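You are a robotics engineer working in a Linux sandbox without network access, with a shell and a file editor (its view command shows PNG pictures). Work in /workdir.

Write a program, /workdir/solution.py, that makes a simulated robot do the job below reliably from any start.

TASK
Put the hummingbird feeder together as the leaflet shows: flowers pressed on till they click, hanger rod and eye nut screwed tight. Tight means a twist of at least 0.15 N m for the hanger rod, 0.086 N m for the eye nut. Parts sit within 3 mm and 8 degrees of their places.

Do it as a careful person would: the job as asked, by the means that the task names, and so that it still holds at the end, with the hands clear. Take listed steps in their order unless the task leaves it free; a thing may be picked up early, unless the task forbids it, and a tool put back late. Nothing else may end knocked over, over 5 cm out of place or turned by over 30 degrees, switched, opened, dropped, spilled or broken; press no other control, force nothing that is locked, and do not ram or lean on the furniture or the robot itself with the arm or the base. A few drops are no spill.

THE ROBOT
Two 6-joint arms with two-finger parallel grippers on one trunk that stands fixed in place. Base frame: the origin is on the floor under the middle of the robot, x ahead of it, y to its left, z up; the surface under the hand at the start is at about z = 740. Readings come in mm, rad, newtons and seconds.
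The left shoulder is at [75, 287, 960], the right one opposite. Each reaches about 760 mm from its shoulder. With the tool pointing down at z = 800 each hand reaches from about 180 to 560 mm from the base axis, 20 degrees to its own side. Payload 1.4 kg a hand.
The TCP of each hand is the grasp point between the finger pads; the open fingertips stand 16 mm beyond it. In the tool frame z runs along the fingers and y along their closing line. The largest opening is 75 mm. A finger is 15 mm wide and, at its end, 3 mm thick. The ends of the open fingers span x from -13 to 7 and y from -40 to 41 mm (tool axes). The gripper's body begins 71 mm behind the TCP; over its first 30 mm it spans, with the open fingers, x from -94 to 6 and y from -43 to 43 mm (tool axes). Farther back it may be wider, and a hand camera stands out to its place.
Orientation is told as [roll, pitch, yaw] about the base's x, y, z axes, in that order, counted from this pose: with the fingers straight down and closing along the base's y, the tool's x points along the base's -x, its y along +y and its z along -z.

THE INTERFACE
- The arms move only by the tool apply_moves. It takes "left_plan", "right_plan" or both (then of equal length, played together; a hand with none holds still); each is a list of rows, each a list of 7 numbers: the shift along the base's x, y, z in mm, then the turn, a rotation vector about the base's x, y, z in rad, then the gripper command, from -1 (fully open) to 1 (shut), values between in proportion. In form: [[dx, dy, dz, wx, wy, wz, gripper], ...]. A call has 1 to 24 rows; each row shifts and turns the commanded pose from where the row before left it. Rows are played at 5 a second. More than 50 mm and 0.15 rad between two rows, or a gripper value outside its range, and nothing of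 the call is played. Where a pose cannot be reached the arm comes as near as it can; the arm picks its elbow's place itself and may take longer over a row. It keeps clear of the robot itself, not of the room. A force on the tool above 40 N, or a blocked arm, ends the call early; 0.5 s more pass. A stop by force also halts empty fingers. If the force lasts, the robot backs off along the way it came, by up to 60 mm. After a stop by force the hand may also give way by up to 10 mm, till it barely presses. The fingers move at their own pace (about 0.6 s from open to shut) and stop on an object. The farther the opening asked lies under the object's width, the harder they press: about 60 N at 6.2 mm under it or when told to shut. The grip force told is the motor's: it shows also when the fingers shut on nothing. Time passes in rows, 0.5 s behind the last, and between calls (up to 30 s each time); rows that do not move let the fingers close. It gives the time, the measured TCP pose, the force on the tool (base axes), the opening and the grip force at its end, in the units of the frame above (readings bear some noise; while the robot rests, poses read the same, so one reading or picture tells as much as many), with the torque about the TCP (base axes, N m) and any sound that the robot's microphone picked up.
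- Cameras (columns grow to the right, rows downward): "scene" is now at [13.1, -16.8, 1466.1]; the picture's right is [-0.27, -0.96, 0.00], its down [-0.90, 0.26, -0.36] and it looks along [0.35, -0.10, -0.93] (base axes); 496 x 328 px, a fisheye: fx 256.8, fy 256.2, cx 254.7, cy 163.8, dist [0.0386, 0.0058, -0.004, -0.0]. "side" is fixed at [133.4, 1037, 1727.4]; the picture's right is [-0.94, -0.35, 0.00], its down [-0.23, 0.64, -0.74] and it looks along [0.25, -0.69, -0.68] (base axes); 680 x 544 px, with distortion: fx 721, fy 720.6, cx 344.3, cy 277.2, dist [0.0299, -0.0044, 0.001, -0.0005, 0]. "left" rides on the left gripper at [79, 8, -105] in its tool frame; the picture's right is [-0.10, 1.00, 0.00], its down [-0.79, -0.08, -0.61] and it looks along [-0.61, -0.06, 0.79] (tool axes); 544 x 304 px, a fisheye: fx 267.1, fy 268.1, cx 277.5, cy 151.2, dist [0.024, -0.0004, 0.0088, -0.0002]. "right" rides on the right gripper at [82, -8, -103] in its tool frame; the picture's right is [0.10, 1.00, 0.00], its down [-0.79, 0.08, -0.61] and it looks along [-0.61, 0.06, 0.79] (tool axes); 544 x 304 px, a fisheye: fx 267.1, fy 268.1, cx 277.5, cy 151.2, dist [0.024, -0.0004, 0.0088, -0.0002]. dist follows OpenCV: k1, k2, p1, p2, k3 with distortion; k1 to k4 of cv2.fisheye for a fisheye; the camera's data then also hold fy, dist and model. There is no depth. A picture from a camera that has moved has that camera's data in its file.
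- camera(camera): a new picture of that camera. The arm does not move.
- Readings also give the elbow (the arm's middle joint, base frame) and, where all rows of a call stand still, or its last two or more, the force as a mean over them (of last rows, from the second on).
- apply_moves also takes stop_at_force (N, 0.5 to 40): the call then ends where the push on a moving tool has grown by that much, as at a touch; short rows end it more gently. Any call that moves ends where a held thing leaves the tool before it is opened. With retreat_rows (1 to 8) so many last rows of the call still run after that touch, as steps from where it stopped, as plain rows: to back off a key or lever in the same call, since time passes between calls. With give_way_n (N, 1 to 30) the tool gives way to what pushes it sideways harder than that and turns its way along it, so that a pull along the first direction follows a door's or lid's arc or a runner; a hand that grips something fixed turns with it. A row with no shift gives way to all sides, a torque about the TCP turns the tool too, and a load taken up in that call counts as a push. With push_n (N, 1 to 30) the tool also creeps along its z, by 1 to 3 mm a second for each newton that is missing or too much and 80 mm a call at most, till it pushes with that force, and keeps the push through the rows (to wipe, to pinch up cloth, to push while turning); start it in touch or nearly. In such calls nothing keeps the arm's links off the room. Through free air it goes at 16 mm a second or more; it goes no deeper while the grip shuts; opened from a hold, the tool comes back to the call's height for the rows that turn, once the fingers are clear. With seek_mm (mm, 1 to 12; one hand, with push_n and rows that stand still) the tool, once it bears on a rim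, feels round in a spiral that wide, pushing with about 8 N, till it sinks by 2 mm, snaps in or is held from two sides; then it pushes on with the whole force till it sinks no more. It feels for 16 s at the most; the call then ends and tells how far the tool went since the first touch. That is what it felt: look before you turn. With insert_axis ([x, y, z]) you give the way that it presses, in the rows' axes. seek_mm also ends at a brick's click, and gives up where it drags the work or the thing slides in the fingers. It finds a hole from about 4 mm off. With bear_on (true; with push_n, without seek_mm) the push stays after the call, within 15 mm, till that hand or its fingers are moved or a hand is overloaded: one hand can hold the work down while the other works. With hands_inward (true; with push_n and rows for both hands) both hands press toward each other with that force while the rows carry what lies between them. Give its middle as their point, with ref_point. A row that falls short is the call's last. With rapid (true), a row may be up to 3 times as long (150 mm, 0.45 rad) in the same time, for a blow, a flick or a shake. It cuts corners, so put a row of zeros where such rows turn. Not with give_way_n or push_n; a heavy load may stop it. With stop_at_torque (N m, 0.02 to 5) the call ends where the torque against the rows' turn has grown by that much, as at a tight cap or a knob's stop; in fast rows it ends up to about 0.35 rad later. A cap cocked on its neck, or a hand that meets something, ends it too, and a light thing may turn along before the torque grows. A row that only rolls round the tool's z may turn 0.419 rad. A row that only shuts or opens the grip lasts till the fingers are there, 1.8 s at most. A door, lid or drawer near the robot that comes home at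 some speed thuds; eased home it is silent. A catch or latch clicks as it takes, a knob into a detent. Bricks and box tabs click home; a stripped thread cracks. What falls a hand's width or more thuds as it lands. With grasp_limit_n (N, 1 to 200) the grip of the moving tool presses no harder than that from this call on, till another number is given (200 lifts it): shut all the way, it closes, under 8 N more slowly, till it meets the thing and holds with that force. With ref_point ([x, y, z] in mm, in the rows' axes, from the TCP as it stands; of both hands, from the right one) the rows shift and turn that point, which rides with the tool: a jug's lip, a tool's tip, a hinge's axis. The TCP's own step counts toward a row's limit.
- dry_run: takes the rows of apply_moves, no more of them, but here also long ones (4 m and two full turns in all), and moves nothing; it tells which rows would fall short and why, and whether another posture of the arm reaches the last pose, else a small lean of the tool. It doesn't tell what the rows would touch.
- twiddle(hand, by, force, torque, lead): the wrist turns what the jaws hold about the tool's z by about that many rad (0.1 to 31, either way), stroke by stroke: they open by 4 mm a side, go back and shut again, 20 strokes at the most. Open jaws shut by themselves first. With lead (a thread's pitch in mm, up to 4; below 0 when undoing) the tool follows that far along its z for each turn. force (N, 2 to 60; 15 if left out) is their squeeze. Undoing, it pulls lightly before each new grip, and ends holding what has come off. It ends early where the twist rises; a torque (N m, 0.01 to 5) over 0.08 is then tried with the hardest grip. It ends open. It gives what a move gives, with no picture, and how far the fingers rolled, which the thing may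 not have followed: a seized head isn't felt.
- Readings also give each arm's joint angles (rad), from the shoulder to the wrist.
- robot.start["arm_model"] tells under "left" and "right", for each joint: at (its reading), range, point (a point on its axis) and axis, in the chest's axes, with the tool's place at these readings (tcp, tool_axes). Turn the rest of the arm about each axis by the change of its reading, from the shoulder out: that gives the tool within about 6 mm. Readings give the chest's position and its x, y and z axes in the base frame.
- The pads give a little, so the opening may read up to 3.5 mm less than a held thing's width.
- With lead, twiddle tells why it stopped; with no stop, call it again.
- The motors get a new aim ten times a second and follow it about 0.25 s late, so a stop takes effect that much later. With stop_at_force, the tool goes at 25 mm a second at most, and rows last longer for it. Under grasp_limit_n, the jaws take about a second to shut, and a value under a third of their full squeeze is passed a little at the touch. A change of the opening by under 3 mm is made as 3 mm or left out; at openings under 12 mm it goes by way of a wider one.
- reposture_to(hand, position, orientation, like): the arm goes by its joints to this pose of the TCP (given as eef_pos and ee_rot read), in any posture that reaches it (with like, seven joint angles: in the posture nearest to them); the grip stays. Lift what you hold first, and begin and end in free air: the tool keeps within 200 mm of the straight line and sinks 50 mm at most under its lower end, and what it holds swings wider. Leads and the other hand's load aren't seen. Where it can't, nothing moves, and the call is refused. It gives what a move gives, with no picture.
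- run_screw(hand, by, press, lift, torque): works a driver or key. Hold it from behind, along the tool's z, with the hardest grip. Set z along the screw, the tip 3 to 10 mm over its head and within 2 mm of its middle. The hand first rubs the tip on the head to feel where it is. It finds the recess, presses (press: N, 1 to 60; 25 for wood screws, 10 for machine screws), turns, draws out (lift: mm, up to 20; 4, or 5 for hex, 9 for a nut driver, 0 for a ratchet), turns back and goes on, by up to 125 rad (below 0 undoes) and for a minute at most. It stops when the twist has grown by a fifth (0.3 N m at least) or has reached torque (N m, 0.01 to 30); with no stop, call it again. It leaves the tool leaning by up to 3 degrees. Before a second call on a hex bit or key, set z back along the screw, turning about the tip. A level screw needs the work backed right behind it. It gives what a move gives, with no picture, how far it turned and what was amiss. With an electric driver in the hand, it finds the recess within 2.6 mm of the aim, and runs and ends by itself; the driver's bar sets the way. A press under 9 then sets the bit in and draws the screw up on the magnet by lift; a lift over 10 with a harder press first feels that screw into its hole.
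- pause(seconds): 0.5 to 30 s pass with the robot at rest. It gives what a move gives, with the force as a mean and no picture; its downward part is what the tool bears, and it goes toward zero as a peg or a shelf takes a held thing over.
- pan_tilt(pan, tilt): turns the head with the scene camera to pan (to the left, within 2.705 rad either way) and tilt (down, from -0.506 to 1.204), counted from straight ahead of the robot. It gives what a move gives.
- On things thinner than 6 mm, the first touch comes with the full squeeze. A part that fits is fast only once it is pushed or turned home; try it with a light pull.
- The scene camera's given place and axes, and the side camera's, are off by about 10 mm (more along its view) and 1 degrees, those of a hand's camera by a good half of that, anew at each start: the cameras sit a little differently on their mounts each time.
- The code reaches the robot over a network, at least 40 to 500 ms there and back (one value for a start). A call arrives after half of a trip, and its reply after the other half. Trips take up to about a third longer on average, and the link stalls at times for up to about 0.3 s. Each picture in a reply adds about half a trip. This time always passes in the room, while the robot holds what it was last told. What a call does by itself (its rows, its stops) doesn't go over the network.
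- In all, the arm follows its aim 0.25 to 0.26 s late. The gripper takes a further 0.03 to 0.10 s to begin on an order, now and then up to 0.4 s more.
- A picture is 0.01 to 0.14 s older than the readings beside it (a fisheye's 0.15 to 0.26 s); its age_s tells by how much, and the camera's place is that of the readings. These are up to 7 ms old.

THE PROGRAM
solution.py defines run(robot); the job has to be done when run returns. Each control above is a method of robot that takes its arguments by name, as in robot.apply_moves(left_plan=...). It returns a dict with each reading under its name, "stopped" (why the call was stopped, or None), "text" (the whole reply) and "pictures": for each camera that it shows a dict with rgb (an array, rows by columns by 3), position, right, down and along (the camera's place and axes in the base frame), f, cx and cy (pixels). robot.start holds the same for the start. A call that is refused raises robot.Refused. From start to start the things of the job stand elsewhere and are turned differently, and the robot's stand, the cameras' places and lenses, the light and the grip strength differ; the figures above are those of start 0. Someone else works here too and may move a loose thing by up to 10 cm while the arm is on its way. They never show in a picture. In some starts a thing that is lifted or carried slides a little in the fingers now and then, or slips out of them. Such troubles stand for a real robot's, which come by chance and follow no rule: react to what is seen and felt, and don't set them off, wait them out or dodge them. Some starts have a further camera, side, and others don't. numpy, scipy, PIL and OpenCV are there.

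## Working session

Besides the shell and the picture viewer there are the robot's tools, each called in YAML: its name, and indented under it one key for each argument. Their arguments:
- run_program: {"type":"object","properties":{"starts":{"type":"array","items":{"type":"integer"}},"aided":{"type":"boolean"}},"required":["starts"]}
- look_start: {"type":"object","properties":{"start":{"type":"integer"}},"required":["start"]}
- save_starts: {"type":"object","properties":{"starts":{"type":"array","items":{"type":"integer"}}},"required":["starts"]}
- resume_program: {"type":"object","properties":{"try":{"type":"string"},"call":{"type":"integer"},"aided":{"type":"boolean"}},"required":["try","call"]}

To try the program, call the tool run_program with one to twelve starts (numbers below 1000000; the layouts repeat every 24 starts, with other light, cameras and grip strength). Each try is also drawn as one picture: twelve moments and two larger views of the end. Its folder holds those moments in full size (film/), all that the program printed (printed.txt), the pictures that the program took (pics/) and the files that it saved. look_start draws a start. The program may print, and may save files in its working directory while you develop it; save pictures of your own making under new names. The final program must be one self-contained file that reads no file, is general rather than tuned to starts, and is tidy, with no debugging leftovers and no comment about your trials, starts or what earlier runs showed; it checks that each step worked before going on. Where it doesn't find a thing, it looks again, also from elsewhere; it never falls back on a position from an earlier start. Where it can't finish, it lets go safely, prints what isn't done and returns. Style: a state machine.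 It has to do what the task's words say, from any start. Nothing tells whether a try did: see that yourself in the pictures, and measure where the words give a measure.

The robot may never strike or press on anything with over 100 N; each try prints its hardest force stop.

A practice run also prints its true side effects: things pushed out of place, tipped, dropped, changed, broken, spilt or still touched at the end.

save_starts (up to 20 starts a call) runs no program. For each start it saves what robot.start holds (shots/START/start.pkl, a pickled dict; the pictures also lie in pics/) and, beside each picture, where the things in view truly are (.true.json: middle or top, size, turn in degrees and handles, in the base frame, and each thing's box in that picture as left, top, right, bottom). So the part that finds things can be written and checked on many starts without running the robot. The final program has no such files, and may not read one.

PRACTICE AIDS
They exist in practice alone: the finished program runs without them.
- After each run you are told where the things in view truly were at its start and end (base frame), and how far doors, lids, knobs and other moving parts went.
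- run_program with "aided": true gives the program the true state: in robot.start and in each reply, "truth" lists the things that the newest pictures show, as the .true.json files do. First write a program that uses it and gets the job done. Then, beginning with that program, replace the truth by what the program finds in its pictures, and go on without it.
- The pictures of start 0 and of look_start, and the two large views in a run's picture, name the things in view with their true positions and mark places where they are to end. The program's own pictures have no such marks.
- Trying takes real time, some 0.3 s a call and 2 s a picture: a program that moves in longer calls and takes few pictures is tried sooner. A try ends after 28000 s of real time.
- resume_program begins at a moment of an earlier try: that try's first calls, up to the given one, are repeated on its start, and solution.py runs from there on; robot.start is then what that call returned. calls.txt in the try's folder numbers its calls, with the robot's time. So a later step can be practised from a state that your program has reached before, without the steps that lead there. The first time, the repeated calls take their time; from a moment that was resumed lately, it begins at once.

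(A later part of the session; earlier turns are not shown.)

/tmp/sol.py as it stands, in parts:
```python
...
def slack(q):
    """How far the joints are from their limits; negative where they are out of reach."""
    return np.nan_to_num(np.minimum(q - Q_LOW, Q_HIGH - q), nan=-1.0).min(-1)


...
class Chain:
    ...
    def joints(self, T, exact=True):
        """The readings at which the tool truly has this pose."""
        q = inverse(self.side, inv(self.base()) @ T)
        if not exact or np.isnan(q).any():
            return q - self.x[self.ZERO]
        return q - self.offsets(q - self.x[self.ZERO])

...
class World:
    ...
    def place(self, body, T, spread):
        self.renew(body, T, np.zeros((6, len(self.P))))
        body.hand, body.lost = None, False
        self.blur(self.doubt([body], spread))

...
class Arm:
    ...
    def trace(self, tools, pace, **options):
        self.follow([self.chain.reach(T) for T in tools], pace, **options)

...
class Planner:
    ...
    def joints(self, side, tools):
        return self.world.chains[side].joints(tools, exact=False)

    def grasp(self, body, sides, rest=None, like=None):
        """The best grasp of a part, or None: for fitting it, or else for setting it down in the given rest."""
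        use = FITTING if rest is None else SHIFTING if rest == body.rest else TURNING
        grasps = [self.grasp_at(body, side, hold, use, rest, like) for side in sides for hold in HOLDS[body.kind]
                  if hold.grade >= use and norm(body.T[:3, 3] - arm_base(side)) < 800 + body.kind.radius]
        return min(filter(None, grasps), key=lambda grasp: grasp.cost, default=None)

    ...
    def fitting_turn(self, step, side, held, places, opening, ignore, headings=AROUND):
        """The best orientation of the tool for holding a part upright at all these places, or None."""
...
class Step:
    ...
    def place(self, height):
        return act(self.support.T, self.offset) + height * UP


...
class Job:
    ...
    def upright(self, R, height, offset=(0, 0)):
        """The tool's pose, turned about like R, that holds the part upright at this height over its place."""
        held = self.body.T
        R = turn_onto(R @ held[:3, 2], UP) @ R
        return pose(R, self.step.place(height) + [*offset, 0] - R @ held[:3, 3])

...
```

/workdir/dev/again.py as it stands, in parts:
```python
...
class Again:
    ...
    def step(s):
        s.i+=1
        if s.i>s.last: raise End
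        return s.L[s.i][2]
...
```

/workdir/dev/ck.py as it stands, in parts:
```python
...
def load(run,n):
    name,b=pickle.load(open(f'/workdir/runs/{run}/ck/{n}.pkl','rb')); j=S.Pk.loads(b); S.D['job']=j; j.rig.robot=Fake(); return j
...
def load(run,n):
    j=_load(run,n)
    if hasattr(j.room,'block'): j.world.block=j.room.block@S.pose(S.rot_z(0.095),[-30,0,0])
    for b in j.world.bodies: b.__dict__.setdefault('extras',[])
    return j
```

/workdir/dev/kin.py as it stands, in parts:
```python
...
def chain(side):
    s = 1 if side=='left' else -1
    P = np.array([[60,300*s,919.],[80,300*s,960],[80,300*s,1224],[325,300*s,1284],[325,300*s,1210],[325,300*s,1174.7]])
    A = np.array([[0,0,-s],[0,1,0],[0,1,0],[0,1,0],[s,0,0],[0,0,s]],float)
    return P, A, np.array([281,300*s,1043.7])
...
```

```bash
cd /workdir && cat src/p6_room.py dev/trace.py dev/resume.py dev/ck.py dev/stat.py dev/build.py
```

```text
# ---------------------------------------------------------------- what stands in the way

LEAFLET_SLOPE = 1.1
STAND = Box([-100, -435, 0], [172, 435, 862])
ROOMY = 12.0


def hand_spheres(side, opening):
    """Spheres (x, y, z, radius) that cover the hand, in the tool's frame."""
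    spheres = []
    for z in (16.4, 12, 7, 1, -6, -14, -24, -34, -45, -58):
        back = np.interp(-z, [-16.6, -3.6, 71], [-3.9, -15.3, -83.4])
        thickness = np.interp(-z, [-16, 11.6, 43], [2.8, 7.2, 19.3])
        spheres += [[x, sign * (opening / 2 + y), z, 0] for x in np.linspace(back, 7.3, int((7.3 - back) / (8 - z / 5)) + 2)
                    for y in (0, thickness) for sign in (-1, 1)]
    spheres += [[x, y, -86, 15] for x in np.linspace(-79, -9, 5) for y in np.linspace(-28, 28, 4)]
    spheres += [[x, y, z, 3] for x in (-94, -44, 6) for y in (-43, 0, 43) for z in (-71, -101)]
    beside = 8 * SIDES[side]
    return np.array(spheres + [[-44, 0, -125, 45], [-44, 0, -170, 45], [10, 0, -120, 25], [45, 0, -125, 20],
                               [84, beside, -132, 22], [79, beside, -105, 8]], float)


def forearm_points(side, q):
    """Points along the forearm and wrist for a stack of joint angles."""
    pitch = q[:, 1] + q[:, 2] - PI / 2
    elbow = 20 + 41j + 264j * np.exp(-1j * q[:, 1])
    wrist = elbow + (245 + 60j) * np.exp(-1j * pitch)
    points = np.c_[np.linspace(elbow, wrist, 6, axis=1), wrist - 40j * np.exp(-1j * (pitch + q[:, 3] - PI / 2))]
    swing = -SIDES[side] * q[:, :1]
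    return arm_base(side) + np.stack([points.real * np.cos(swing), points.real * np.sin(swing), points.imag], -1)


class Room:
    """The table, the leaflet and the rod's block as the head has seen them, and the clearance from all things."""

    def __init__(self, world, views):
        self.world = world
        cameras = [world.camera_frame(view)[0] for view in views]

        def merged(image, height=0):
            total, count = (sum(table_map(view, camera, pick(view), height) for view, camera in zip(views, cameras))
                            for pick in (image, lambda view: 1 - view.blind))
            return total / np.maximum(count, 1e-3)

        table = merged(lambda view: view.colour[TABLE])
        self.inset = self.find_table(table)
        self.leaflet = self.find_leaflet(merged(lambda view: view.colour[WHITE]) - table)
        world.block = self.find_block(merged(lambda view: view.colour[WOOD], 7))

    @staticmethod
    def find_table(table):
        """A map of how far each place lies inside the table's edge."""
        patches = cv2.morphologyEx(np.uint8(table > 0.5), cv2.MORPH_OPEN, np.uint8(band(0, 20)))
        contour = max(cv2.findContours(patches, cv2.RETR_EXTERNAL, cv2.CHAIN_APPROX_SIMPLE)[0], key=cv2.contourArea)
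        top = cv2.fillConvexPoly(np.zeros_like(patches), cv2.convexHull(contour), 1)
        return GRID * cv2.distanceTransform(top, cv2.DIST_L2, 3)

    @staticmethod
    def find_leaflet(paper):
        """The pose of the middle of the leaflet's lower edge, with x pointing behind it."""
        best = -np.inf, None
        for turn in np.arange(-1.2, 1.21, 0.03):
            depth, along = np.moveaxis(offsets(270) @ rot_z(turn)[:2, :2], -1, 0)
            patches = ((abs(depth - 18) < 16) & (abs(along) < 208), (abs(depth + 18) < 16) & (abs(along) < 208),
                       (abs(depth - 12) < 12) & (abs(abs(along) - 240) < 22))
            mask = sum(weight * patch / patch.sum() for weight, patch in zip((1, -0.6, -0.4), patches))
            match = cv2.filter2D(np.float32(paper), -1, np.float32(mask), borderType=cv2.BORDER_CONSTANT)
            match *= np.linalg.norm(PLANE, axis=-1) > 450
            if match.max() > best[0]:
                best = match.max(), pose(rot_z(turn), [*PLANE.reshape(-1, 2)[match.argmax()], TABLE_Z])
        return best[1]

    def find_block(self, wood):
        """The pose of the block, with its origin under the hole in which the rod stands."""
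        rod = next((body for body in self.world.known() if body.socketed), None)
        if rod is None:
            return None
        reach = PLANE - rod.T[:2, 3]
        weight = (wood > 0.5) & (abs(np.linalg.norm(reach, axis=-1) - 60) < 28)
        return pose(rot_z(azimuth(reach[weight].sum(0))), [*rod.T[:2, 3], TABLE_Z])

    def inside_table(self, spots):
        return sample(self.inset, (np.asarray(spots) - PLANE[0, 0])[..., ::-1] / GRID)

    def furniture_gap(self, points):
        """How far points lie outside the margins round the leaflet, the block and the robot's own stand."""
        x, y, z = np.moveaxis(act(inv(self.leaflet), points), -1, 0)
        face = z * math.cos(LEAFLET_SLOPE) - x * math.sin(LEAFLET_SLOPE)
        gap = np.minimum(np.max([face, abs(y) - 212, z - 270, x - 200], 0), STAND.distance(points)) - 8
        if self.world.block is not None:
            gap = np.minimum(gap, BLOCK.distance(act(inv(self.world.block), points)) - 1)
        return gap

    def gap(self, points, radii, ignore=()):
        """For each row of spheres, how far they stay outside the margins round the furniture and the parts."""
        gaps = (self.furniture_gap(points) - radii).min(-1)
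        for body in self.world.bodies:
            if (body.sure or not body.lost) and not body.hand and body not in ignore:
                local = act(inv(body.T), points)
                near = (np.linalg.norm(local - body.kind.middle, axis=-1) - radii).min(-1) < body.kind.span + 45
                margin = 2 if body.sure else 8
                gaps[near] = np.minimum(gaps[near], (body.kind.distance(local[near]) - radii).min(-1) - margin)
        return gaps

    def clearance(self, side, tools, opening, load=None, ignore=(), over_table=False):
        """The least gap of the hand, the arm and the load for each of a stack of tool poses."""
        spheres = hand_spheres(side, opening)
        if load is not None:
            spheres = np.vstack([spheres, np.pad(act(load.T, load.kind.cloud()), ((0, 0), (0, 1)))])
        points = spheres[:, :3] @ tools[:, :3, :3].transpose(0, 2, 1) + tools[:, None, :3, 3]
        links = forearm_points(side, np.nan_to_num(self.world.chains[side].joints(tools, exact=False)))
        points, radii = np.hstack([points, links]), np.r_[spheres[:, 3], np.full(links.shape[1], 45)]
        gaps = self.gap(points, radii, ignore)
        return np.minimum(gaps, (points[..., 2] - radii).min(-1) - TABLE_Z) if over_table else gaps

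    def route(self, side, goal, opening, load=None):
        """Joint angles by which the arm gets to the goal, keeping low where that is clear."""
        chain, best = self.world.chains[side], None
        for rise, radius in itertools.product((0, 800, 840, 880, 930, 980, 1040), (800, 480, 330)):
            ends = [self.raised(side, q, rise, radius) for q in (chain.q, goal)]
            path = np.array([chain.q, *ends, goal])
            legs = [np.linspace(a, b, int(abs(b - a).max() / 0.06) + 2)[1:] for a, b in zip(path, path[1:])]
            tools = np.array([chain.tool(q, exact=False) for q in np.vstack(legs)])
            gaps = self.clearance(side, tools, opening, load, over_table=True)
            steps = np.linalg.norm(np.diff(tools[:, :3, 3], axis=0, prepend=tools[:1, :3, 3]), axis=1) + 2
            crowding = steps @ np.maximum(2 * ROOMY - gaps, 0) ** 2 / 40
            cost = steps.sum() + crowding + 500 * max(0, min(3, gaps[0], gaps[-1]) - gaps.min())
            if best is None or cost < best[0]:
                best = cost, path[1:], gaps.min() - min(0, gaps[0], gaps[-1])
            if crowding < 25 and cost == best[0]:
                break
        if best[2] < -3:
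            raise Trouble(f"the {side} arm finds no clear way")
        return best[1]

    def raised(self, side, q, height, radius):
        """The joint angles with the tool lifted to at least this height and drawn in to at most this radius."""
        T = forward(side, q)[0]
        out = (T[:3, 3] - arm_base(side)) * [1, 1, 0]
        for further in range(0, 200, 25):
            inward = unit(out) * (max(0, norm(out) - radius) + further)
            lifted = inverse(side, shifted(T, UP * max(0, height - T[2, 3]) - inward))
            if slack(lifted) > -1e-3:
                return lifted
        return q


# DEV-ONLY tracing
import pickle, time, traceback, os, functools
np.set_printoptions(precision=1,suppress=True,linewidth=200)
LIMIT=[1150,4200]
class Watchdog(Exception): pass
class Logged:
    def __init__(s, robot):
        s.t0 = time.time()
        s._r = robot; s.start = robot.start; s.Refused = robot.Refused; s.log = [('start', {}, s.slim(robot.start))]
    def slim(s, r):
        r = dict(r); r['pictures'] = {k: {a: b for a, b in p.items() if a != 'rgb'} for k, p in r.get('pictures', {}).items()}
        return r
    def __getattr__(s, n):
        if n.startswith('_'): raise AttributeError(n)
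        f = getattr(s._r, n)
        def g(**kw):
            if len(s.log) > LIMIT[0] or time.time() - s.t0 > LIMIT[1]: raise Watchdog(f'watchdog after {len(s.log)} calls')
            r = f(**kw); s.log.append((n, kw, s.slim(r)))
            snd=[l for l in r['text'].split('\n') if n=='apply_moves' and not l.startswith(('left_','right_','chest','head ','t:','left joints','right joints','stop'))]
            if snd or r.get('stopped'): tr('   !!',snd,r.get('stopped'))
            return r
        return g
D={'job':None,'out':[],'base':0}
def ncall(): return len(D['job'].rig.robot.log)-1+D['base']
def tr(*a):
    D['out'].append(f"{ncall():4d} "+' '.join(str(x) for x in a))
def short(b): return b.kind.name.split()[-1][:4]+(str(D['job'].world.bodies.index(b)-2) if b.kind is FLOWER else '')
def rel():
    j=D['job']; b=j.world.held()
    b=b or (j.step.body if j.step.body.fitted else None)
    if b is None or b is not j.step.body or j.step.support is None or (j.rest is not None and not b.fitted): return ''
    T=j.world.pose(b); p=T[:3,3]-j.step.place(0)
    return f"rel {p[0]:.2f} {p[1]:.2f} h {p[2]:.2f} tilt {T[0,2]*1e3:.0f} {T[1,2]*1e3:.0f}" if norm(p[:2])<30 else ''
def wrapm(cls,name,after):
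    old=getattr(cls,name)
    @functools.wraps(old)
    def f(self,*a,**k):
        r=old(self,*a,**k); after(self,r,*a,**k); return r
    setattr(cls,name,f)
FITS=[]
wrapm(Sight,'fit',lambda s,r,view,cam,body,T,C: FITS.append((body,r)))
_study=Job.study
def study(self,view,first,any_rest):
    FITS.clear(); t=time.time(); r=_study(self,view,first,any_rest); d={}
    for b,f in FITS:
        if f.count and b in first: d.setdefault(b,[]).append(f)
    b=self.world.held()
    tr('  look',view.name,f'{time.time()-t:.1f}s',' '.join(f"{short(b)}:{v[0].score:.2f}/{v[0].count}/{v[0].surprise:.1f}"+('' if b in r else 'X') for b,v in d.items()),f'+{len(r)}',
       'lost '+','.join(short(b) for b in self.world.bodies if b.lost) if any(b.lost for b in self.world.bodies) else '',
       f"inhand {b.T[:3,3]} {b.T[:3,2]*1e3}" if b else '',rel())
    return r
Job.study=study
def fz(a): return a.rig.reading.get(a.side+'_mean force',a.rig.reading[a.side+'_force'])
wrapm(Arm,'dip',lambda s,r,*a: tr('  dip',rel(),fz(s)))
wrapm(Arm,'settle',lambda s,r,goal,point,*a,**k: tr('  settled',difference(goal@pose(t=point),s.tool()@pose(t=point))*[1,1,1,1e3,1e3,1e3],rel()))
wrapm(Arm,'glide',lambda s,r,T,**k: tr('  glide',difference(T,s.tool())[:3],rel(),fz(s)) if k.get('force') is not None or k.get('free')==False else 0)
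wrapm(Arm,'set_fingers',lambda s,r,*a: tr('  fingers',s.span,s.opening,s.rig.reading[s.side+'_gripper_force'],rel()))
wrapm(Arm,'push',lambda s,r,q,f: tr('  push %.0f'%norm(f),rel(),fz(s)) if norm(f) else 0)
TW=[]
wrapm(Arm,'swivel',lambda s,r,*a,**k: TW.append('%.2f(%.0f)'%(s.twist(),fz(s)[2])) if 'force' in k else 0)
wrapm(Job,'screw',lambda s,r: (tr('  twists',' '.join(TW),'turned %.1f'%s.step.thread.turned,rel()),TW.clear()))
wrapm(Planner,'choose_site',lambda s,r,*a: tr('  site',s.site))
wrapm(Planner,'berth',lambda s,r,*a: tr('  berth',r[0],r[1][:,2]*10))
def state(name):
    old=getattr(Job,name)
    def f(self):
        g=self.grasp
        D['state']=name
        if name not in ('choose','make_room','screw') and not (name=='regrip' and self.step.thread and self.step.thread.turned>4): tr(name.upper(),short(self.body) if self.body else '',f"t={self.rig.reading['t']:.0f}",*((g.side,'rest',self.rest,'hold',g.hold.point,f'lean {math.acos(-g.R[2,2]):.2f} cant {g.R[2,1]:.2f} cost {g.cost:.1f}') if name=='pick' else ()))
        if name in ('choose','press','fit','regrip','set_down','recover','leave'):
            r=self.rig.robot; n=ncall(); self.rig.robot=None; rd=self.rig.reading; self.rig.reading=r.slim(rd)
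            os.makedirs('ck',exist_ok=True); pickle.dump((name,Pk.dumps(self)),open(f'ck/{n}.pkl','wb')); self.rig.robot=r
        try: return old(self)
        except Exception as e: tr('TROUBLE',repr(e)); raise
    f.__name__=name; setattr(Job,name,f)
class Pk:
    """pickles with this module's classes and constants by name"""
    @staticmethod
    def table():
        G=globals(); t={k:v for k,v in G.items() if isinstance(v,(type,Kind)) and (isinstance(v,Kind) or v.__module__==Job.__module__)}
        t.update({f'hold {k.name} {i}':h for k,hs in HOLDS.items() for i,h in enumerate(hs)}); return t
    @staticmethod
    def dumps(o):
        import io,copyreg; ids={id(v):k for k,v in Pk.table().items()}; f=io.BytesIO()
        class P(pickle.Pickler):
            def persistent_id(s,x): return ids.get(id(x))
        P(f,2).dump(o); return f.getvalue()
    @staticmethod
    def loads(b):
        import io; t=Pk.table()
        class U(pickle.Unpickler):
            def persistent_load(s,k): return t[k]
        return U(io.BytesIO(b)).load()
for _n in ('survey','choose','find','pick','set_down','fit','press','screw','recover','inspect','make_room','find_feeder','regrip','leave','finish'):
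    if hasattr(Job,_n): state(_n)
RESUME=None
def run(robot):
    robot=Logged(robot); t0=time.time()
    try:
        if RESUME:
            name,b=pickle.load(open(RESUME[0],'rb')); job=D['job']=Pk.loads(b); job.rig.robot=robot; D['base']=int(RESUME[0].split('/')[-1][:-4])
            if hasattr(job.room,'block'): job.world.block=job.room.block@pose(rot_z(0.095),[-30,0,0]); del job.room.block
            job.survey=getattr(job,RESUME[1] or name)
        else: job=D['job']=Job(robot)
        job.run()
    except Exception: tr(traceback.format_exc()); print(traceback.format_exc()[-500:])
    finally:
        tr('END t=%.0f'%D['job'].rig.reading['t'],' '.join(f'{short(b)}:{D["job"].world.pose(b)[:3,3]}' for b in D['job'].world.known() if b.kind is not FLOWER))
        pickle.dump(robot.log,open('log.pkl','wb')); open('trace.txt','w').write('\n'.join(D['out'])+'\n'); print(f'real {time.time()-t0:.0f}s cpu {time.process_time():.0f}s')
RESUME=('/workdir/runs/021_start48/ck/243.pkl',None)
LIMIT[0]=75
Step.pushes=property(lambda s:(10, 16, 22, 28, 34) if s.body.kind is FLOWER else (3,))
import sys,pickle; sys.path.insert(0,'/workdir/dev'); import build
open('/tmp/sol.py','w').write(build.source()+open('/workdir/dev/trace.py').read()); sys.path.insert(0,'/tmp'); import sol as S
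import numpy as np
class Fake:
    log=[0]; Refused=RuntimeError
def load(run,n):
    name,b=pickle.load(open(f'/workdir/runs/{run}/ck/{n}.pkl','rb')); j=S.Pk.loads(b); S.D['job']=j; j.rig.robot=Fake(); return j
_load=load
def load(run,n):
    j=_load(run,n)
    if hasattr(j.room,'block'): j.world.block=j.room.block@S.pose(S.rot_z(0.095),[-30,0,0])
    for b in j.world.bodies: b.__dict__.setdefault('extras',[])
    return j
# per run: taps per fit, picks, troubles, last twists
import sys,re,glob
for d in sorted(glob.glob(f'/workdir/runs/{sys.argv[1]}_start*'),key=lambda d:int(d.split('start')[1])):
    out=[];cur=None;tw=[];last=None
    for l in open(d+'/trace.txt'):
        w=l.split()
        if len(w)<2: continue
        if w[1]=='FIT': cur=[w[2][:2],0]; out.append(cur)
        elif w[1]=='dip' and cur: cur[1]+=1
        elif w[1] in('PICK','PRESS','LEAVE','REGRIP'):
            cur=None
            if w[1]=='LEAVE' and last: out.append(['('+last+')','']); last=None
        elif w[1]=='SET_DOWN': out.append(['~'+w[2][:2],''])
        elif w[1] in('TROUBLE','INSPECT','FIND','FIND_FEEDER'): out.append([w[1][:4],'@'+w[0]])
        elif w[1]=='twists': last=' '.join(re.findall(r'(\.\d\d)\(',l)[-2:])+' '+re.search(r'turned (\d+)',l)[1]
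    print(d.split('start')[1],' '.join(f'{a}{b}' for a,b in out))
import glob,sys
def source(upto='z'): return ''.join(open(f).read() for f in sorted(glob.glob('/workdir/src/p*.py')) if f.split('/')[-1][:2]<=upto)
def module(upto='z'):
    open('/tmp/sol.py','w').write(source(upto)); sys.path.insert(0,'/tmp'); import sol; return sol
if __name__=='__main__':
    open('/workdir/solution.py','w').write(source()+''.join(open('/workdir/dev/'+f).read() for f in sys.argv[1:]))
```

```bash
cd /workdir && python dev/stat.py 023 && grep -H TROUBLE runs/023_start*/trace.txt | cut -c1-170 | head -70
```

```text
73 ~co ~di TROU@65 ~di ri1 co1 fl3 fl1 fl1 INSP@275 ~fl TROU@304 ~fl TROU@310 ~fl TROU@323 ~fl fl1 ~fl fl1 ~ro ro1 (.26 .32 39) gu1 ~mo mo1 ~nu ~nu nu1 (.25 .21 38)
74 ~co ~di ri1 co1 fl1 fl1 fl1 ~fl fl0 TROU@270 ~fl fl0 TROU@293 ~fl fl0 TROU@317 ~fl fl1 fl1 ~ro ro1 (.32 .36 38) gu1 mo1 ~nu nu1 (.21 .25 38)
76 ~di ri1 co1 fl1 fl1 ~fl fl1 ~fl fl1 fl1 ro2 (.31 .39 38) gu1 mo1 ~nu ~nu nu1 (.17 .29 39)
77 ~fl ~di ri1 co1 fl0 TROU@145 ~fl fl1 fl1 fl1 fl1 fl1 INSP@305 ~ro ro1 (.32 .35 38) gu1 ~mo mo1 ~nu ~nu nu1 (.23 .22 38)
79 ~di ri1 co1 fl1 ~fl fl1 fl1 fl0 TROU@244 ~fl fl0 TROU@272 ~fl fl0 TROU@303 ~fl fl1 fl1 INSP@384 ~ro ro1 (.33 .31 38) ~gu gu1 mo1 ~nu nu1 (.27 .27 38)
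80 ri1 ~co co1 fl1 fl1 ~fl fl1 ~fl fl1 fl1 ~ro ro1 (.28 .31 38) TROU@500 gu1 mo2 ~nu ~nu nu1 (.26 .27 38)
82 ~di ri1 co1 fl1 ~fl fl1 fl1 fl0 TROU@241 ~fl fl0 TROU@261 ~fl fl0 TROU@285 ~fl fl0 TROU@306 ~fl fl0 TROU@327 ~fl fl1 fl1 INSP@399 ~ro ro1 (.09 .28 39) gu1 ~mo mo1 ~nu ~nu nu1 (.20 .36 38)
85 ~di ri1 co1 fl1 ~fl fl1 fl1 fl0 TROU@247 ~fl fl1 ~fl fl1 ~ro ro1 (.37 .37 39) gu1 mo1 ~nu ~nu nu1 (.24 .25 38)
88 ~di ri1 co1 fl1 ~fl fl1 fl0 TROU@223 ~fl fl0 TROU@249 ~fl fl0 TROU@272 ~fl fl0 TROU@295 ~fl fl0 TROU@318 ~fl fl0 TROU@341 ~fl fl0 TROU@362 ~fl fl0 TROU@381 ~fl fl0 TROU@405 ~fl fl1 fl1 fl1 ~ro ro1 (.28 .32 42) gu1 mo1 ~nu TROU@767 ~nu INSP@807 ~nu nu1 (.24 .24 38)
91 ~di ri1 co1 fl1 fl1 fl1 fl1 FIND@238 TROU@291 FIND@294 TROU@345 FIND@348 TROU@400 FIND@403 TROU@454 FIND@457 TROU@508 FIND@511 TROU@562 FIND@565 TROU@617 FIND@620 TROU@672 FIND@675 TROU@725 FIND@728 TROU@780 FIND@783 TROU@835 FIND@838 TROU@888 FIND@891 TROU@943
93 ~co ~fl ~di ri1 co1 fl1 fl1 fl1 ~fl fl1 INSP@290 TROU@308 INSP@312 TROU@315 TROU@318 TROU@321 INSP@324 TROU@326 TROU@329 INSP@332 TROU@334 TROU@337 TROU@340 INSP@343 TROU@346
95 ~di ri1 co1 fl1 fl1 fl1 ~fl fl1 ~fl fl1 INSP@309 ~ro ro2 (.28 .37 38) gu1 mo1 ~nu nu1 (.26 .25 38)
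runs/023_start73/trace.txt:  65 TROUBLE Trouble('stopped in row 9 (left hand): the held thing left the tool; the commanded pose is now the measured one')
runs/023_start73/trace.txt: 304 TROUBLE Trouble('stopped in row 11 (right hand): the force on the tool passed its limit at 42 N (the readings are from after the stop); th
runs/023_start73/trace.txt: 310 TROUBLE Trouble('stopped in row 8 (right hand): the force on the tool passed its limit at 46 N (the readings are from after the stop); the
runs/023_start73/trace.txt: 323 TROUBLE Trouble('stopped in row 11 (right hand): the force on the tool passed its limit at 43 N (the readings are from after the stop); th
runs/023_start74/trace.txt: 270 TROUBLE Trouble("the flower can't be fitted as it is held")
runs/023_start74/trace.txt: 293 TROUBLE Trouble("the flower can't be fitted as it is held")
runs/023_start74/trace.txt: 317 TROUBLE Trouble("the flower can't be fitted as it is held")
runs/023_start77/trace.txt: 145 TROUBLE Trouble("the flower can't be fitted as it is held")
runs/023_start79/trace.txt: 244 TROUBLE Trouble('the right arm has fallen short')
runs/023_start79/trace.txt: 272 TROUBLE Trouble('the right arm has fallen short')
runs/023_start79/trace.txt: 303 TROUBLE Trouble('the right arm has fallen short')
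runs/023_start80/trace.txt: 500 TROUBLE Trouble('stopped in row 9 (left hand): the held thing left the tool; the commanded pose is now the measured one')
runs/023_start82/trace.txt: 241 TROUBLE Trouble("the flower can't be fitted as it is held")
runs/023_start82/trace.txt: 261 TROUBLE Trouble("the flower can't be fitted as it is held")
runs/023_start82/trace.txt: 285 TROUBLE Trouble("the flower can't be fitted as it is held")
runs/023_start82/trace.txt: 306 TROUBLE Trouble("the flower can't be fitted as it is held")
runs/023_start82/trace.txt: 327 TROUBLE Trouble("the flower can't be fitted as it is held")
runs/023_start85/trace.txt: 247 TROUBLE Trouble("the flower can't be fitted as it is held")
runs/023_start88/trace.txt: 223 TROUBLE Trouble("the flower can't be fitted as it is held")
runs/023_start88/trace.txt: 249 TROUBLE Trouble("the flower can't be fitted as it is held")
runs/023_start88/trace.txt: 272 TROUBLE Trouble("the flower can't be fitted as it is held")
runs/023_start88/trace.txt: 295 TROUBLE Trouble("the flower can't be fitted as it is held")
runs/023_start88/trace.txt: 318 TROUBLE Trouble("the flower can't be fitted as it is held")
runs/023_start88/trace.txt: 341 TROUBLE Trouble("the flower can't be fitted as it is held")
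runs/023_start88/trace.txt: 362 TROUBLE Trouble("the flower can't be fitted as it is held")
runs/023_start88/trace.txt: 381 TROUBLE Trouble("the flower can't be fitted as it is held")
runs/023_start88/trace.txt: 405 TROUBLE Trouble("the flower can't be fitted as it is held")
runs/023_start88/trace.txt: 767 TROUBLE Trouble('stopped in row 5 (left hand): the held thing left the tool; the commanded pose is now the measured one')
runs/023_start91/trace.txt: 291 TROUBLE Trouble('the flower is nowhere to be seen')
runs/023_start91/trace.txt: 345 TROUBLE Trouble('the flower is nowhere to be seen')
runs/023_start91/trace.txt: 400 TROUBLE Trouble('the flower is nowhere to be seen')
runs/023_start91/trace.txt: 454 TROUBLE Trouble('the flower is nowhere to be seen')
runs/023_start91/trace.txt: 508 TROUBLE Trouble('the flower is nowhere to be seen')
runs/023_start91/trace.txt: 562 TROUBLE Trouble('the flower is nowhere to be seen')
runs/023_start91/trace.txt: 617 TROUBLE Trouble('the flower is nowhere to be seen')
runs/023_start91/trace.txt: 672 TROUBLE Trouble('the flower is nowhere to be seen')
runs/023_start91/trace.txt: 725 TROUBLE Trouble('the flower is nowhere to be seen')
runs/023_start91/trace.txt: 780 TROUBLE Trouble('the flower is nowhere to be seen')
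runs/023_start91/trace.txt: 835 TROUBLE Trouble('the flower is nowhere to be seen')
runs/023_start91/trace.txt: 888 TROUBLE Trouble('the flower is nowhere to be seen')
runs/023_start91/trace.txt: 943 TROUBLE Trouble('the flower is nowhere to be seen')
runs/023_start93/trace.txt: 308 TROUBLE Trouble('the fingers have not closed on the flower')
runs/023_start93/trace.txt: 315 TROUBLE Trouble('no hand can get at the flower')
runs/023_start93/trace.txt: 318 TROUBLE Trouble('no hand can get at the flower')
runs/023_start93/trace.txt: 321 TROUBLE Trouble('no hand can get at the flower')
runs/023_start93/trace.txt: 326 TROUBLE Trouble('no hand can get at the flower')
runs/023_start93/trace.txt: 329 TROUBLE Trouble('no hand can get at the flower')
runs/023_start93/trace.txt: 334 TROUBLE Trouble('no hand can get at the flower')
runs/023_start93/trace.txt: 337 TROUBLE Trouble('no hand can get at the flower')
runs/023_start93/trace.txt: 340 TROUBLE Trouble('no hand can get at the flower')
runs/023_start93/trace.txt: 346 TROUBLE Trouble('no hand can get at the flower')
```

```bash
cd /workdir && cat src/p1_geometry.py | sed -n 1,199p
```

```text
"""Put the hummingbird feeder together.

A Kalman filter learns the arms' true geometry and the parts' poses from the outlines seen by the cameras.
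A state machine then takes the parts in the leaflet's order, fits each one and checks it by sight and feel.
Lengths are in mm, angles in rad, poses are 4 x 4 matrices.
"""
import itertools
import math
import re

import cv2
import numpy as np

PI = math.pi
TABLE_Z = 740.0
UP = np.array([0.0, 0.0, 1.0])
SIDES = {"left": 1, "right": -1}


class Trouble(Exception):
    """A step did not go as it should."""


# ---------------------------------------------------------------- rigid motions

def norm(v):
    return float(np.linalg.norm(v))


def unit(v):
    v = np.asarray(v, float)
    return v / np.maximum(np.linalg.norm(v, axis=-1, keepdims=True), 1e-12)


def wrap(angle, period=2 * PI):
    return (angle + period / 2) % period - period / 2


def skew(v):
    return np.array([[0.0, -v[2], v[1]], [v[2], 0.0, -v[0]], [-v[1], v[0], 0.0]])


def rotation(vector):
    return cv2.Rodrigues(np.array(vector, float))[0]


def rotvec(R):
    v = np.array([R[2, 1] - R[1, 2], R[0, 2] - R[2, 0], R[1, 0] - R[0, 1]]) / 2
    sine, cosine = norm(v), (np.trace(R) - 1) / 2
    if sine < 1e-6:
        return v if cosine > 0 else PI * unit((R + np.eye(3))[np.argmax(np.diag(R))])
    return v * math.atan2(sine, cosine) / sine


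def rot_x(a):
    return rotation([a, 0, 0])


def rot_y(a):
    return rotation([0, a, 0])


def rot_z(a):
    return rotation([0, 0, a])


def turn_onto(a, b):
    """The smallest rotation that takes direction a to direction b."""
    axis = np.cross(a, b)
    angle = math.atan2(norm(axis), np.dot(a, b))
    return rotation((unit(axis) if norm(axis) > 1e-9 else unit(np.cross(a, [0.6, 0.8, 0]))) * angle)


def pose(R=None, t=(0, 0, 0)):
    T = np.eye(4)
    if R is not None:
        T[:3, :3] = R
    T[:3, 3] = t
    return T


def inv(T):
    return pose(T[:3, :3].T, -T[:3, :3].T @ T[:3, 3])


def act(T, points):
    return np.asarray(points, float) @ T[:3, :3].T + T[:3, 3]


def shifted(T, by):
    return pose(T[:3, :3], T[:3, 3] + by)


def nudged(T, step):
    """T shifted by step[:3] and turned by step[3:] about its own origin."""
    return pose(rotation(step[3:]) @ T[:3, :3], T[:3, 3] + step[:3])


def difference(A, B):
    """The step that nudges B onto A."""
    return np.r_[A[:3, 3] - B[:3, 3], rotvec(A[:3, :3] @ B[:3, :3].T)]


def lever(offset):
    """Carries a small step over to a point that lies at this offset."""
    M = np.eye(6)
    M[:3, 3:] = -skew(offset)
    return M


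def both(R):
    return np.kron(np.eye(2), R)


def lean(T):
    """The angle between a pose's z axis and the vertical."""
    return math.acos(min(1.0, max(-1.0, T[2, 2])))


def azimuth(v):
    return math.atan2(v[1], v[0])


def circle(radius, count, z=0.0):
    a = np.arange(count) * 2 * PI / count
    return np.c_[radius * np.cos(a), radius * np.sin(a), np.full(count, z)]


# ---------------------------------------------------------------- arm kinematics

DOWN = np.diag([-1.0, 1.0, -1.0])
Q_HOME = np.array([0, 0, PI / 2, PI / 2, PI / 2, 0])
Q_LOW = np.array([-2.583, -1.535, 0.26, -1.535, 0.035, -2.059])
Q_HIGH = np.array([3.019, 2.059, 3.054, 1.535, 3.106, 2.059])
JOINT_POINTS = np.array([[60, 0, 919], [80, 0, 960], [80, 0, 1224], [325, 0, 1284], [325, 0, 1210], [325, 0, 1174.7]])


def arm_base(side):
    return np.array([60.0, 300.0 * SIDES[side], 919.0])


def forward(side, q):
    """The tool's pose, and its step for a small turn of each joint."""
    s = SIDES[side]
    axes = np.array([[0, 0, -s], [0, 1, 0], [0, 1, 0], [0, 1, 0], [s, 0, 0], [0, 0, s]], float)
    points = JOINT_POINTS + [0, 300 * s, 0]
    T = np.eye(4)
    for j in range(6):
        R = rotation(axes[j] * (q[j] - Q_HOME[j]))
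        joint = pose(R, points[j] - R @ points[j])
        points[j], axes[j] = act(T, points[j]), T[:3, :3] @ axes[j]
        T = T @ joint
    T = T @ pose(DOWN, [281, 300 * s, 1043.7])
    return T, np.vstack([np.cross(axes, T[:3, 3] - points).T, axes.T])


def inverse(side, T):
    """Joint angles for one pose or a stack of poses; NaN where the arm is too short."""
    s = SIDES[side]
    R = T[..., :3, :3]
    wrist = T[..., :3, 3] - 44 * R[..., 0] - 166.3 * R[..., 2] - [60, 300 * s, 960]
    swing = np.arctan2(wrist[..., 1], wrist[..., 0])
    cos, sin = np.cos(swing)[..., None], np.sin(swing)[..., None]
    ahead, across = cos * R[..., 0, :] + sin * R[..., 1, :], cos * R[..., 1, :] - sin * R[..., 0, :]
    pitch = np.arctan2(-ahead[..., 2], -R[..., 2, 2])
    sway = np.arcsin(np.clip(across[..., 2], -1, 1))
    roll = np.arctan2(-across[..., 0], across[..., 1])
    out = np.hypot(wrist[..., 0], wrist[..., 1]) - 20 + 74 * np.sin(pitch)
    up = wrist[..., 2] + 74 * np.cos(pitch)
    span, upper, fore = np.hypot(out, up), 264.0, math.hypot(245, 60)
    with np.errstate(invalid="ignore"):
        shoulder = np.arctan2(out, up) - np.arccos((upper ** 2 + span ** 2 - fore ** 2) / (2 * upper * span))
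        elbow = np.arccos((span ** 2 - upper ** 2 - fore ** 2) / (2 * upper * fore)) - math.atan2(245, 60)
    return np.stack([-s * swing, shoulder, PI / 2 + elbow, PI / 2 + pitch - shoulder - elbow,
                     PI / 2 + s * sway, s * roll], -1)


def slack(q):
    """How far the joints are from their limits; negative where they are out of reach."""
    return np.nan_to_num(np.minimum(q - Q_LOW, Q_HIGH - q), nan=-1.0).min(-1)


def stance(side, swing, radius, height, tilt=0.0, sway=0.0, roll=0.0):
    """Joint angles for a tool pose given round the arm's base; swing counts toward the other arm."""
    s = SIDES[side]
    R = rot_z(-s * swing)
    place = arm_base(side) * [1, 1, 0] + R @ [radius, 0, height]
    return inverse(side, pose(R @ rot_y(-tilt) @ rot_x(s * sway) @ rot_z(s * roll) @ DOWN, place))


def joints_read(side, reading):
    """The joint readings, refined with the more finely told tool pose."""
    q = np.array(reading[side + "_joint angles"])[[0, 1, 3, 4, 5, 6]]
    roll, pitch, yaw = reading[side + "_ee_rot"]
    told = pose(rot_z(yaw) @ rot_y(pitch) @ rot_x(roll) @ DOWN, reading[side + "_eef_pos"])
    T, J = forward(side, q)
    weight = 1 / np.array([0.05] * 3 + [3e-4] * 3)
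    A = np.vstack([J * weight[:, None], np.eye(6) / 3e-4])
    return q + np.linalg.lstsq(A, np.r_[difference(told, T) * weight, np.zeros(6)], rcond=None)[0]
```

```bash
cd /workdir && cat > /tmp/t1.py <<'EOF'
import sys,glob,re; sys.path.insert(0,'/workdir/dev')
from ck import *
np.set_printoptions(precision=2,suppress=True,linewidth=200)
for d in sorted(glob.glob('/workdir/runs/023_start*')):
    run=d.split('/')[-1]
    out=[]
    for l in open(d+'/trace.txt'):
        w=l.split()
        if len(w)>2 and w[1]=='FIT':
            j=load(run,int(w[0])); step,body,arm=j.step,j.body,j.arm
            step.pushes=(10,16,22,28) if body.kind is S.FLOWER else (3,)
            R=j.planner.fitting_turn(step,arm.side,body.T,[step.place(step.clear),step.place(step.seat)],j.grasp.opening,[body])
            if R is None: out.append(f'{w[0]}{w[2][:2]}:None'); continue
            qs=[arm.chain.joints(j.upright(R,h)) for h in (step.clear,step.seat)]
            s=min(S.slack(q) for q in qs)
            if s<0.22: out.append(f'{w[0]}{w[2][:2]}{arm.side[0]}:{s:.2f}/J{np.argmin(np.minimum(qs[0]-S.Q_LOW,S.Q_HIGH-qs[0]))+1}')
    print(run,*out)
EOF
python /tmp/t1.py
```

```text
023_start73 615gul:0.13/J4 664mol:0.15/J4 736nul:0.17/J4
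023_start74 588gul:0.18/J4 617mor:0.19/J4
023_start76 468gul:0.20/J4 495mor:0.17/J4
023_start77 550mor:0.15/J4
023_start79 323flr:0.22/J6 598gul:0.13/J4 627mor:0.19/J4
023_start80 518gul:0.15/J4 546mor:0.15/J4 633nul:0.20/J4
023_start82 86cor:0.22/J4 119flr:0.22/J4 172flr:0.20/J4
023_start85 519gul:0.19/J4 546mor:0.18/J4
023_start88 734mor:0.15/J4
023_start91
023_start93
023_start95 510gul:0.17/J4 538mol:0.20/J4
```

```bash
cd /workdir && awk '$1>=232 && $1<=246' runs/023_start79/trace.txt | cut -c1-260; echo; awk '$1>=268 && $1<=330' runs/023_start73/trace.txt | cut -c1-220
```

```text
 233   settled [-0.8 -0.2 -0.1 -3.   2.  -2.9] 
 234   fingers 0.0 25.9 36.6 
 235   glide [3.5 0.  7.5]  [0.4, 0.2, -1.5]
 236   look right 0.1s flow2:0.85/62/0.8 +2  inhand [ 1.3  0.1 23.5] [  -8.1  -12.7 -999.9] 
 236 FIT flow2 t=386
 239   look right 1.7s cove:0.86/40/2.0 flow2:0.78/60/0.4 +2  inhand [ 1.3  0.1 23.7] [  -9.9  -15.5 -999.8] rel -1.06 -0.92 h 27.25 tilt 4 2
 242   look right 0.1s cove:0.78/114/0.8 flow2:0.81/61/1.1 +2  inhand [ 1.2  0.1 23.7] [  -1.2  -10.7 -999.9] rel -0.63 -0.90 h 17.34 tilt 8 15
 243    !! ['right hand out of reach, approached as far as the arm can: row 1 (row 1: joint 6 at its end (1 is at the shoulder); short by 13.0 mm and 0.052 rad)'] None
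 244 TROUBLE Trouble('the right arm has fallen short')
 244 RECOVER flow2 t=401
 246   glide [ 0.2 -0.5 -0.9] rel -0.24 -0.05 h 29.52 tilt 5 11 [0.3, 0.3, -2.5]
 246 SET_DOWN flow2 t=405
 246   berth [ 390 -180] [  0.   -0.1 -10. ]

 268   settled [ 0.6  0.6  1.2  3.3 10.3 77.2] rel 0.35 0.68 h 17.17 tilt -10 4
 269   dip rel -0.76 -1.62 h 9.10 tilt 0 17 [-0.2, -1.6, -0.2]
 270   glide [-0.9 -0.3 -1.2] rel 0.28 -1.30 h 8.72 tilt -4 -2 [1.6, 2.6, 0.8]
 270 PRESS flow2 t=438
 271    !! ['heard: snap'] None
 271   push 10 rel 0.35 -2.05 h 6.57 tilt -6 -1 [0.3, 1.0, 8.0]
 272 LEAVE flow2 t=441
 273   fingers 40.0 39.5 0.1 rel 0.18 -1.67 h 6.95 tilt -5 -3
 275   look right 0.1s cove:0.75/73/1.2 flow2:0.75/62/1.4 +3   rel -0.06 -0.30 h 7.09 tilt -5 3
 275 INSPECT flow3 t=445
 278   look right 0.0s flow3:0.69/58/1.8 +2   
 278 PICK flow3 t=451 right rest 0 hold [ 0.   0.  17.5] lean 0.83 cant 0.00 cost 2.1
 280   look right 0.1s flow3:0.74/100/1.3 +3   
 283   look right 0.0s flow3:0.77/113/0.6 +3   
 284   glide [-2.8 -0.9 -2.8]  [-6.5, -2.4, 1.6]
 285   look right 0.0s flow3:0.62/122/3.2 +3   
 289   settled [-1.2 -0.5  0.7 -1.3 -0.9  4.2] 
 290   fingers 0.0 25.6 37.9 
 291   glide [1.6 0.3 6.8]  [0.1, 0.1, -1.7]
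 292   look right 0.0s flow3:0.58/81/0.8 +3  inhand [13.1 -0.1 16. ] [-729.2    1.4 -684.3] 
 292 SET_DOWN flow3 t=472
 292   berth [ 470 -140] [ 6.8  2.5 -6.8]
 295   look right 0.1s flow3:0.52/80/3.3 +4  inhand [17.1 -0.1 13.1] [-891.6    0.2 -452.9] 
 302   settled [  7.6   0.5  -5.4   2.6 -32.2 -16.1] 
 303    !! ['stops so far: 1, the hardest at 42 N'] stopped in row 11 (right hand): the force on the tool passed its limit at 42 N (the readings are from after the stop); the commanded pose is now the measured one
 304 TROUBLE Trouble('stopped in row 11 (right hand): the force on the tool passed its limit at 42 N (the readings are from after the stop); the commanded pose is now the measured one')
 304 RECOVER flow3 t=495
 305    !! ['stops so far: 1, the hardest at 42 N'] None
 306    !! ['stops so far: 1, the hardest at 42 N'] None
 306   glide [-3.3 -0.4 -3.4]  [2.2, -0.1, -3.1]
 306 SET_DOWN flow3 t=498
 306   berth [ 470 -140] [ 8.4  3.1 -4.5]
 307    !! ['stops so far: 1, the hardest at 42 N'] None
 308   look right 0.1s flow3:0.64/83/1.8 +3  inhand [15.5  0.2 15. ] [-912.3  -13.7 -409.4] 
 309    !! ['stops so far: 2, the hardest at 46 N'] stopped in row 8 (right hand): the force on the tool passed its limit at 46 N (the readings are from after the stop); the commanded pose is now the measured one
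 310 TROUBLE Trouble('stopped in row 8 (right hand): the force on the tool passed its limit at 46 N (the readings are from after the stop); the commanded pose is now the measured one')
 310 RECOVER flow3 t=503
 311    !! ['stops so far: 2, the hardest at 46 N'] None
 312    !! ['stops so far: 2, the hardest at 46 N'] None
 312   glide [-3.7 -1.2 -4.9]  [2.4, 1.1, -3.3]
 312 SET_DOWN flow3 t=506
 312   berth [ 470 -140] [ 8.   4.4 -4.1]
 313    !! ['stops so far: 2, the hardest at 46 N'] None
 314   look right 0.1s flow3:0.56/121/0.8 +5  inhand [16.3  0.  14. ] [-891.6  -10.4 -452.6] 
 315    !! ['stops so far: 2, the hardest at 46 N'] None
 316    !! ['stops so far: 2, the hardest at 46 N'] None
 317    !! ['stops so far: 2, the hardest at 46 N'] None
 318    !! ['stops so far: 2, the hardest at 46 N'] None
 319    !! ['stops so far: 2, the hardest at 46 N'] None
 320    !! ['stops so far: 2, the hardest at 46 N'] None
 321    !! ['stops so far: 2, the hardest at 46 N'] None
 321   settled [  3.6   0.5  -7.6  -0.6 -24.8   3.8] 
 322    !! ['stops so far: 3, the hardest at 46 N'] stopped in row 11 (right hand): the force on the tool passed its limit at 43 N (the readings are from after the stop); the commanded pose is now the measured one
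 323 TROUBLE Trouble('stopped in row 11 (right hand): the force on the tool passed its limit at 43 N (the readings are from after the stop); the commanded pose is now the measured one')
 323 RECOVER flow3 t=521
 324    !! ['stops so far: 3, the hardest at 46 N'] None
 325    !! ['stops so far: 3, the hardest at 46 N'] None
 325   glide [-5.9 -0.8 -6.4]  [1.7, 0.4, -4.0]
 325 SET_DOWN flow3 t=524
 325   berth [ 470 -140] [ 7.8  4.4 -4.5]
 326    !! ['stops so far: 3, the hardest at 46 N'] None
 327   look right 0.1s flow3:0.79/83/2.6 +4  inhand [13.  -0.1 17.1] [-758.4   -3.2 -651.7] 
 328    !! ['stops so far: 3, the hardest at 46 N'] None
 329    !! ['stops so far: 3, the hardest at 46 N'] None
 330    !! ['stops so far: 3, the hardest at 46 N'] None
```

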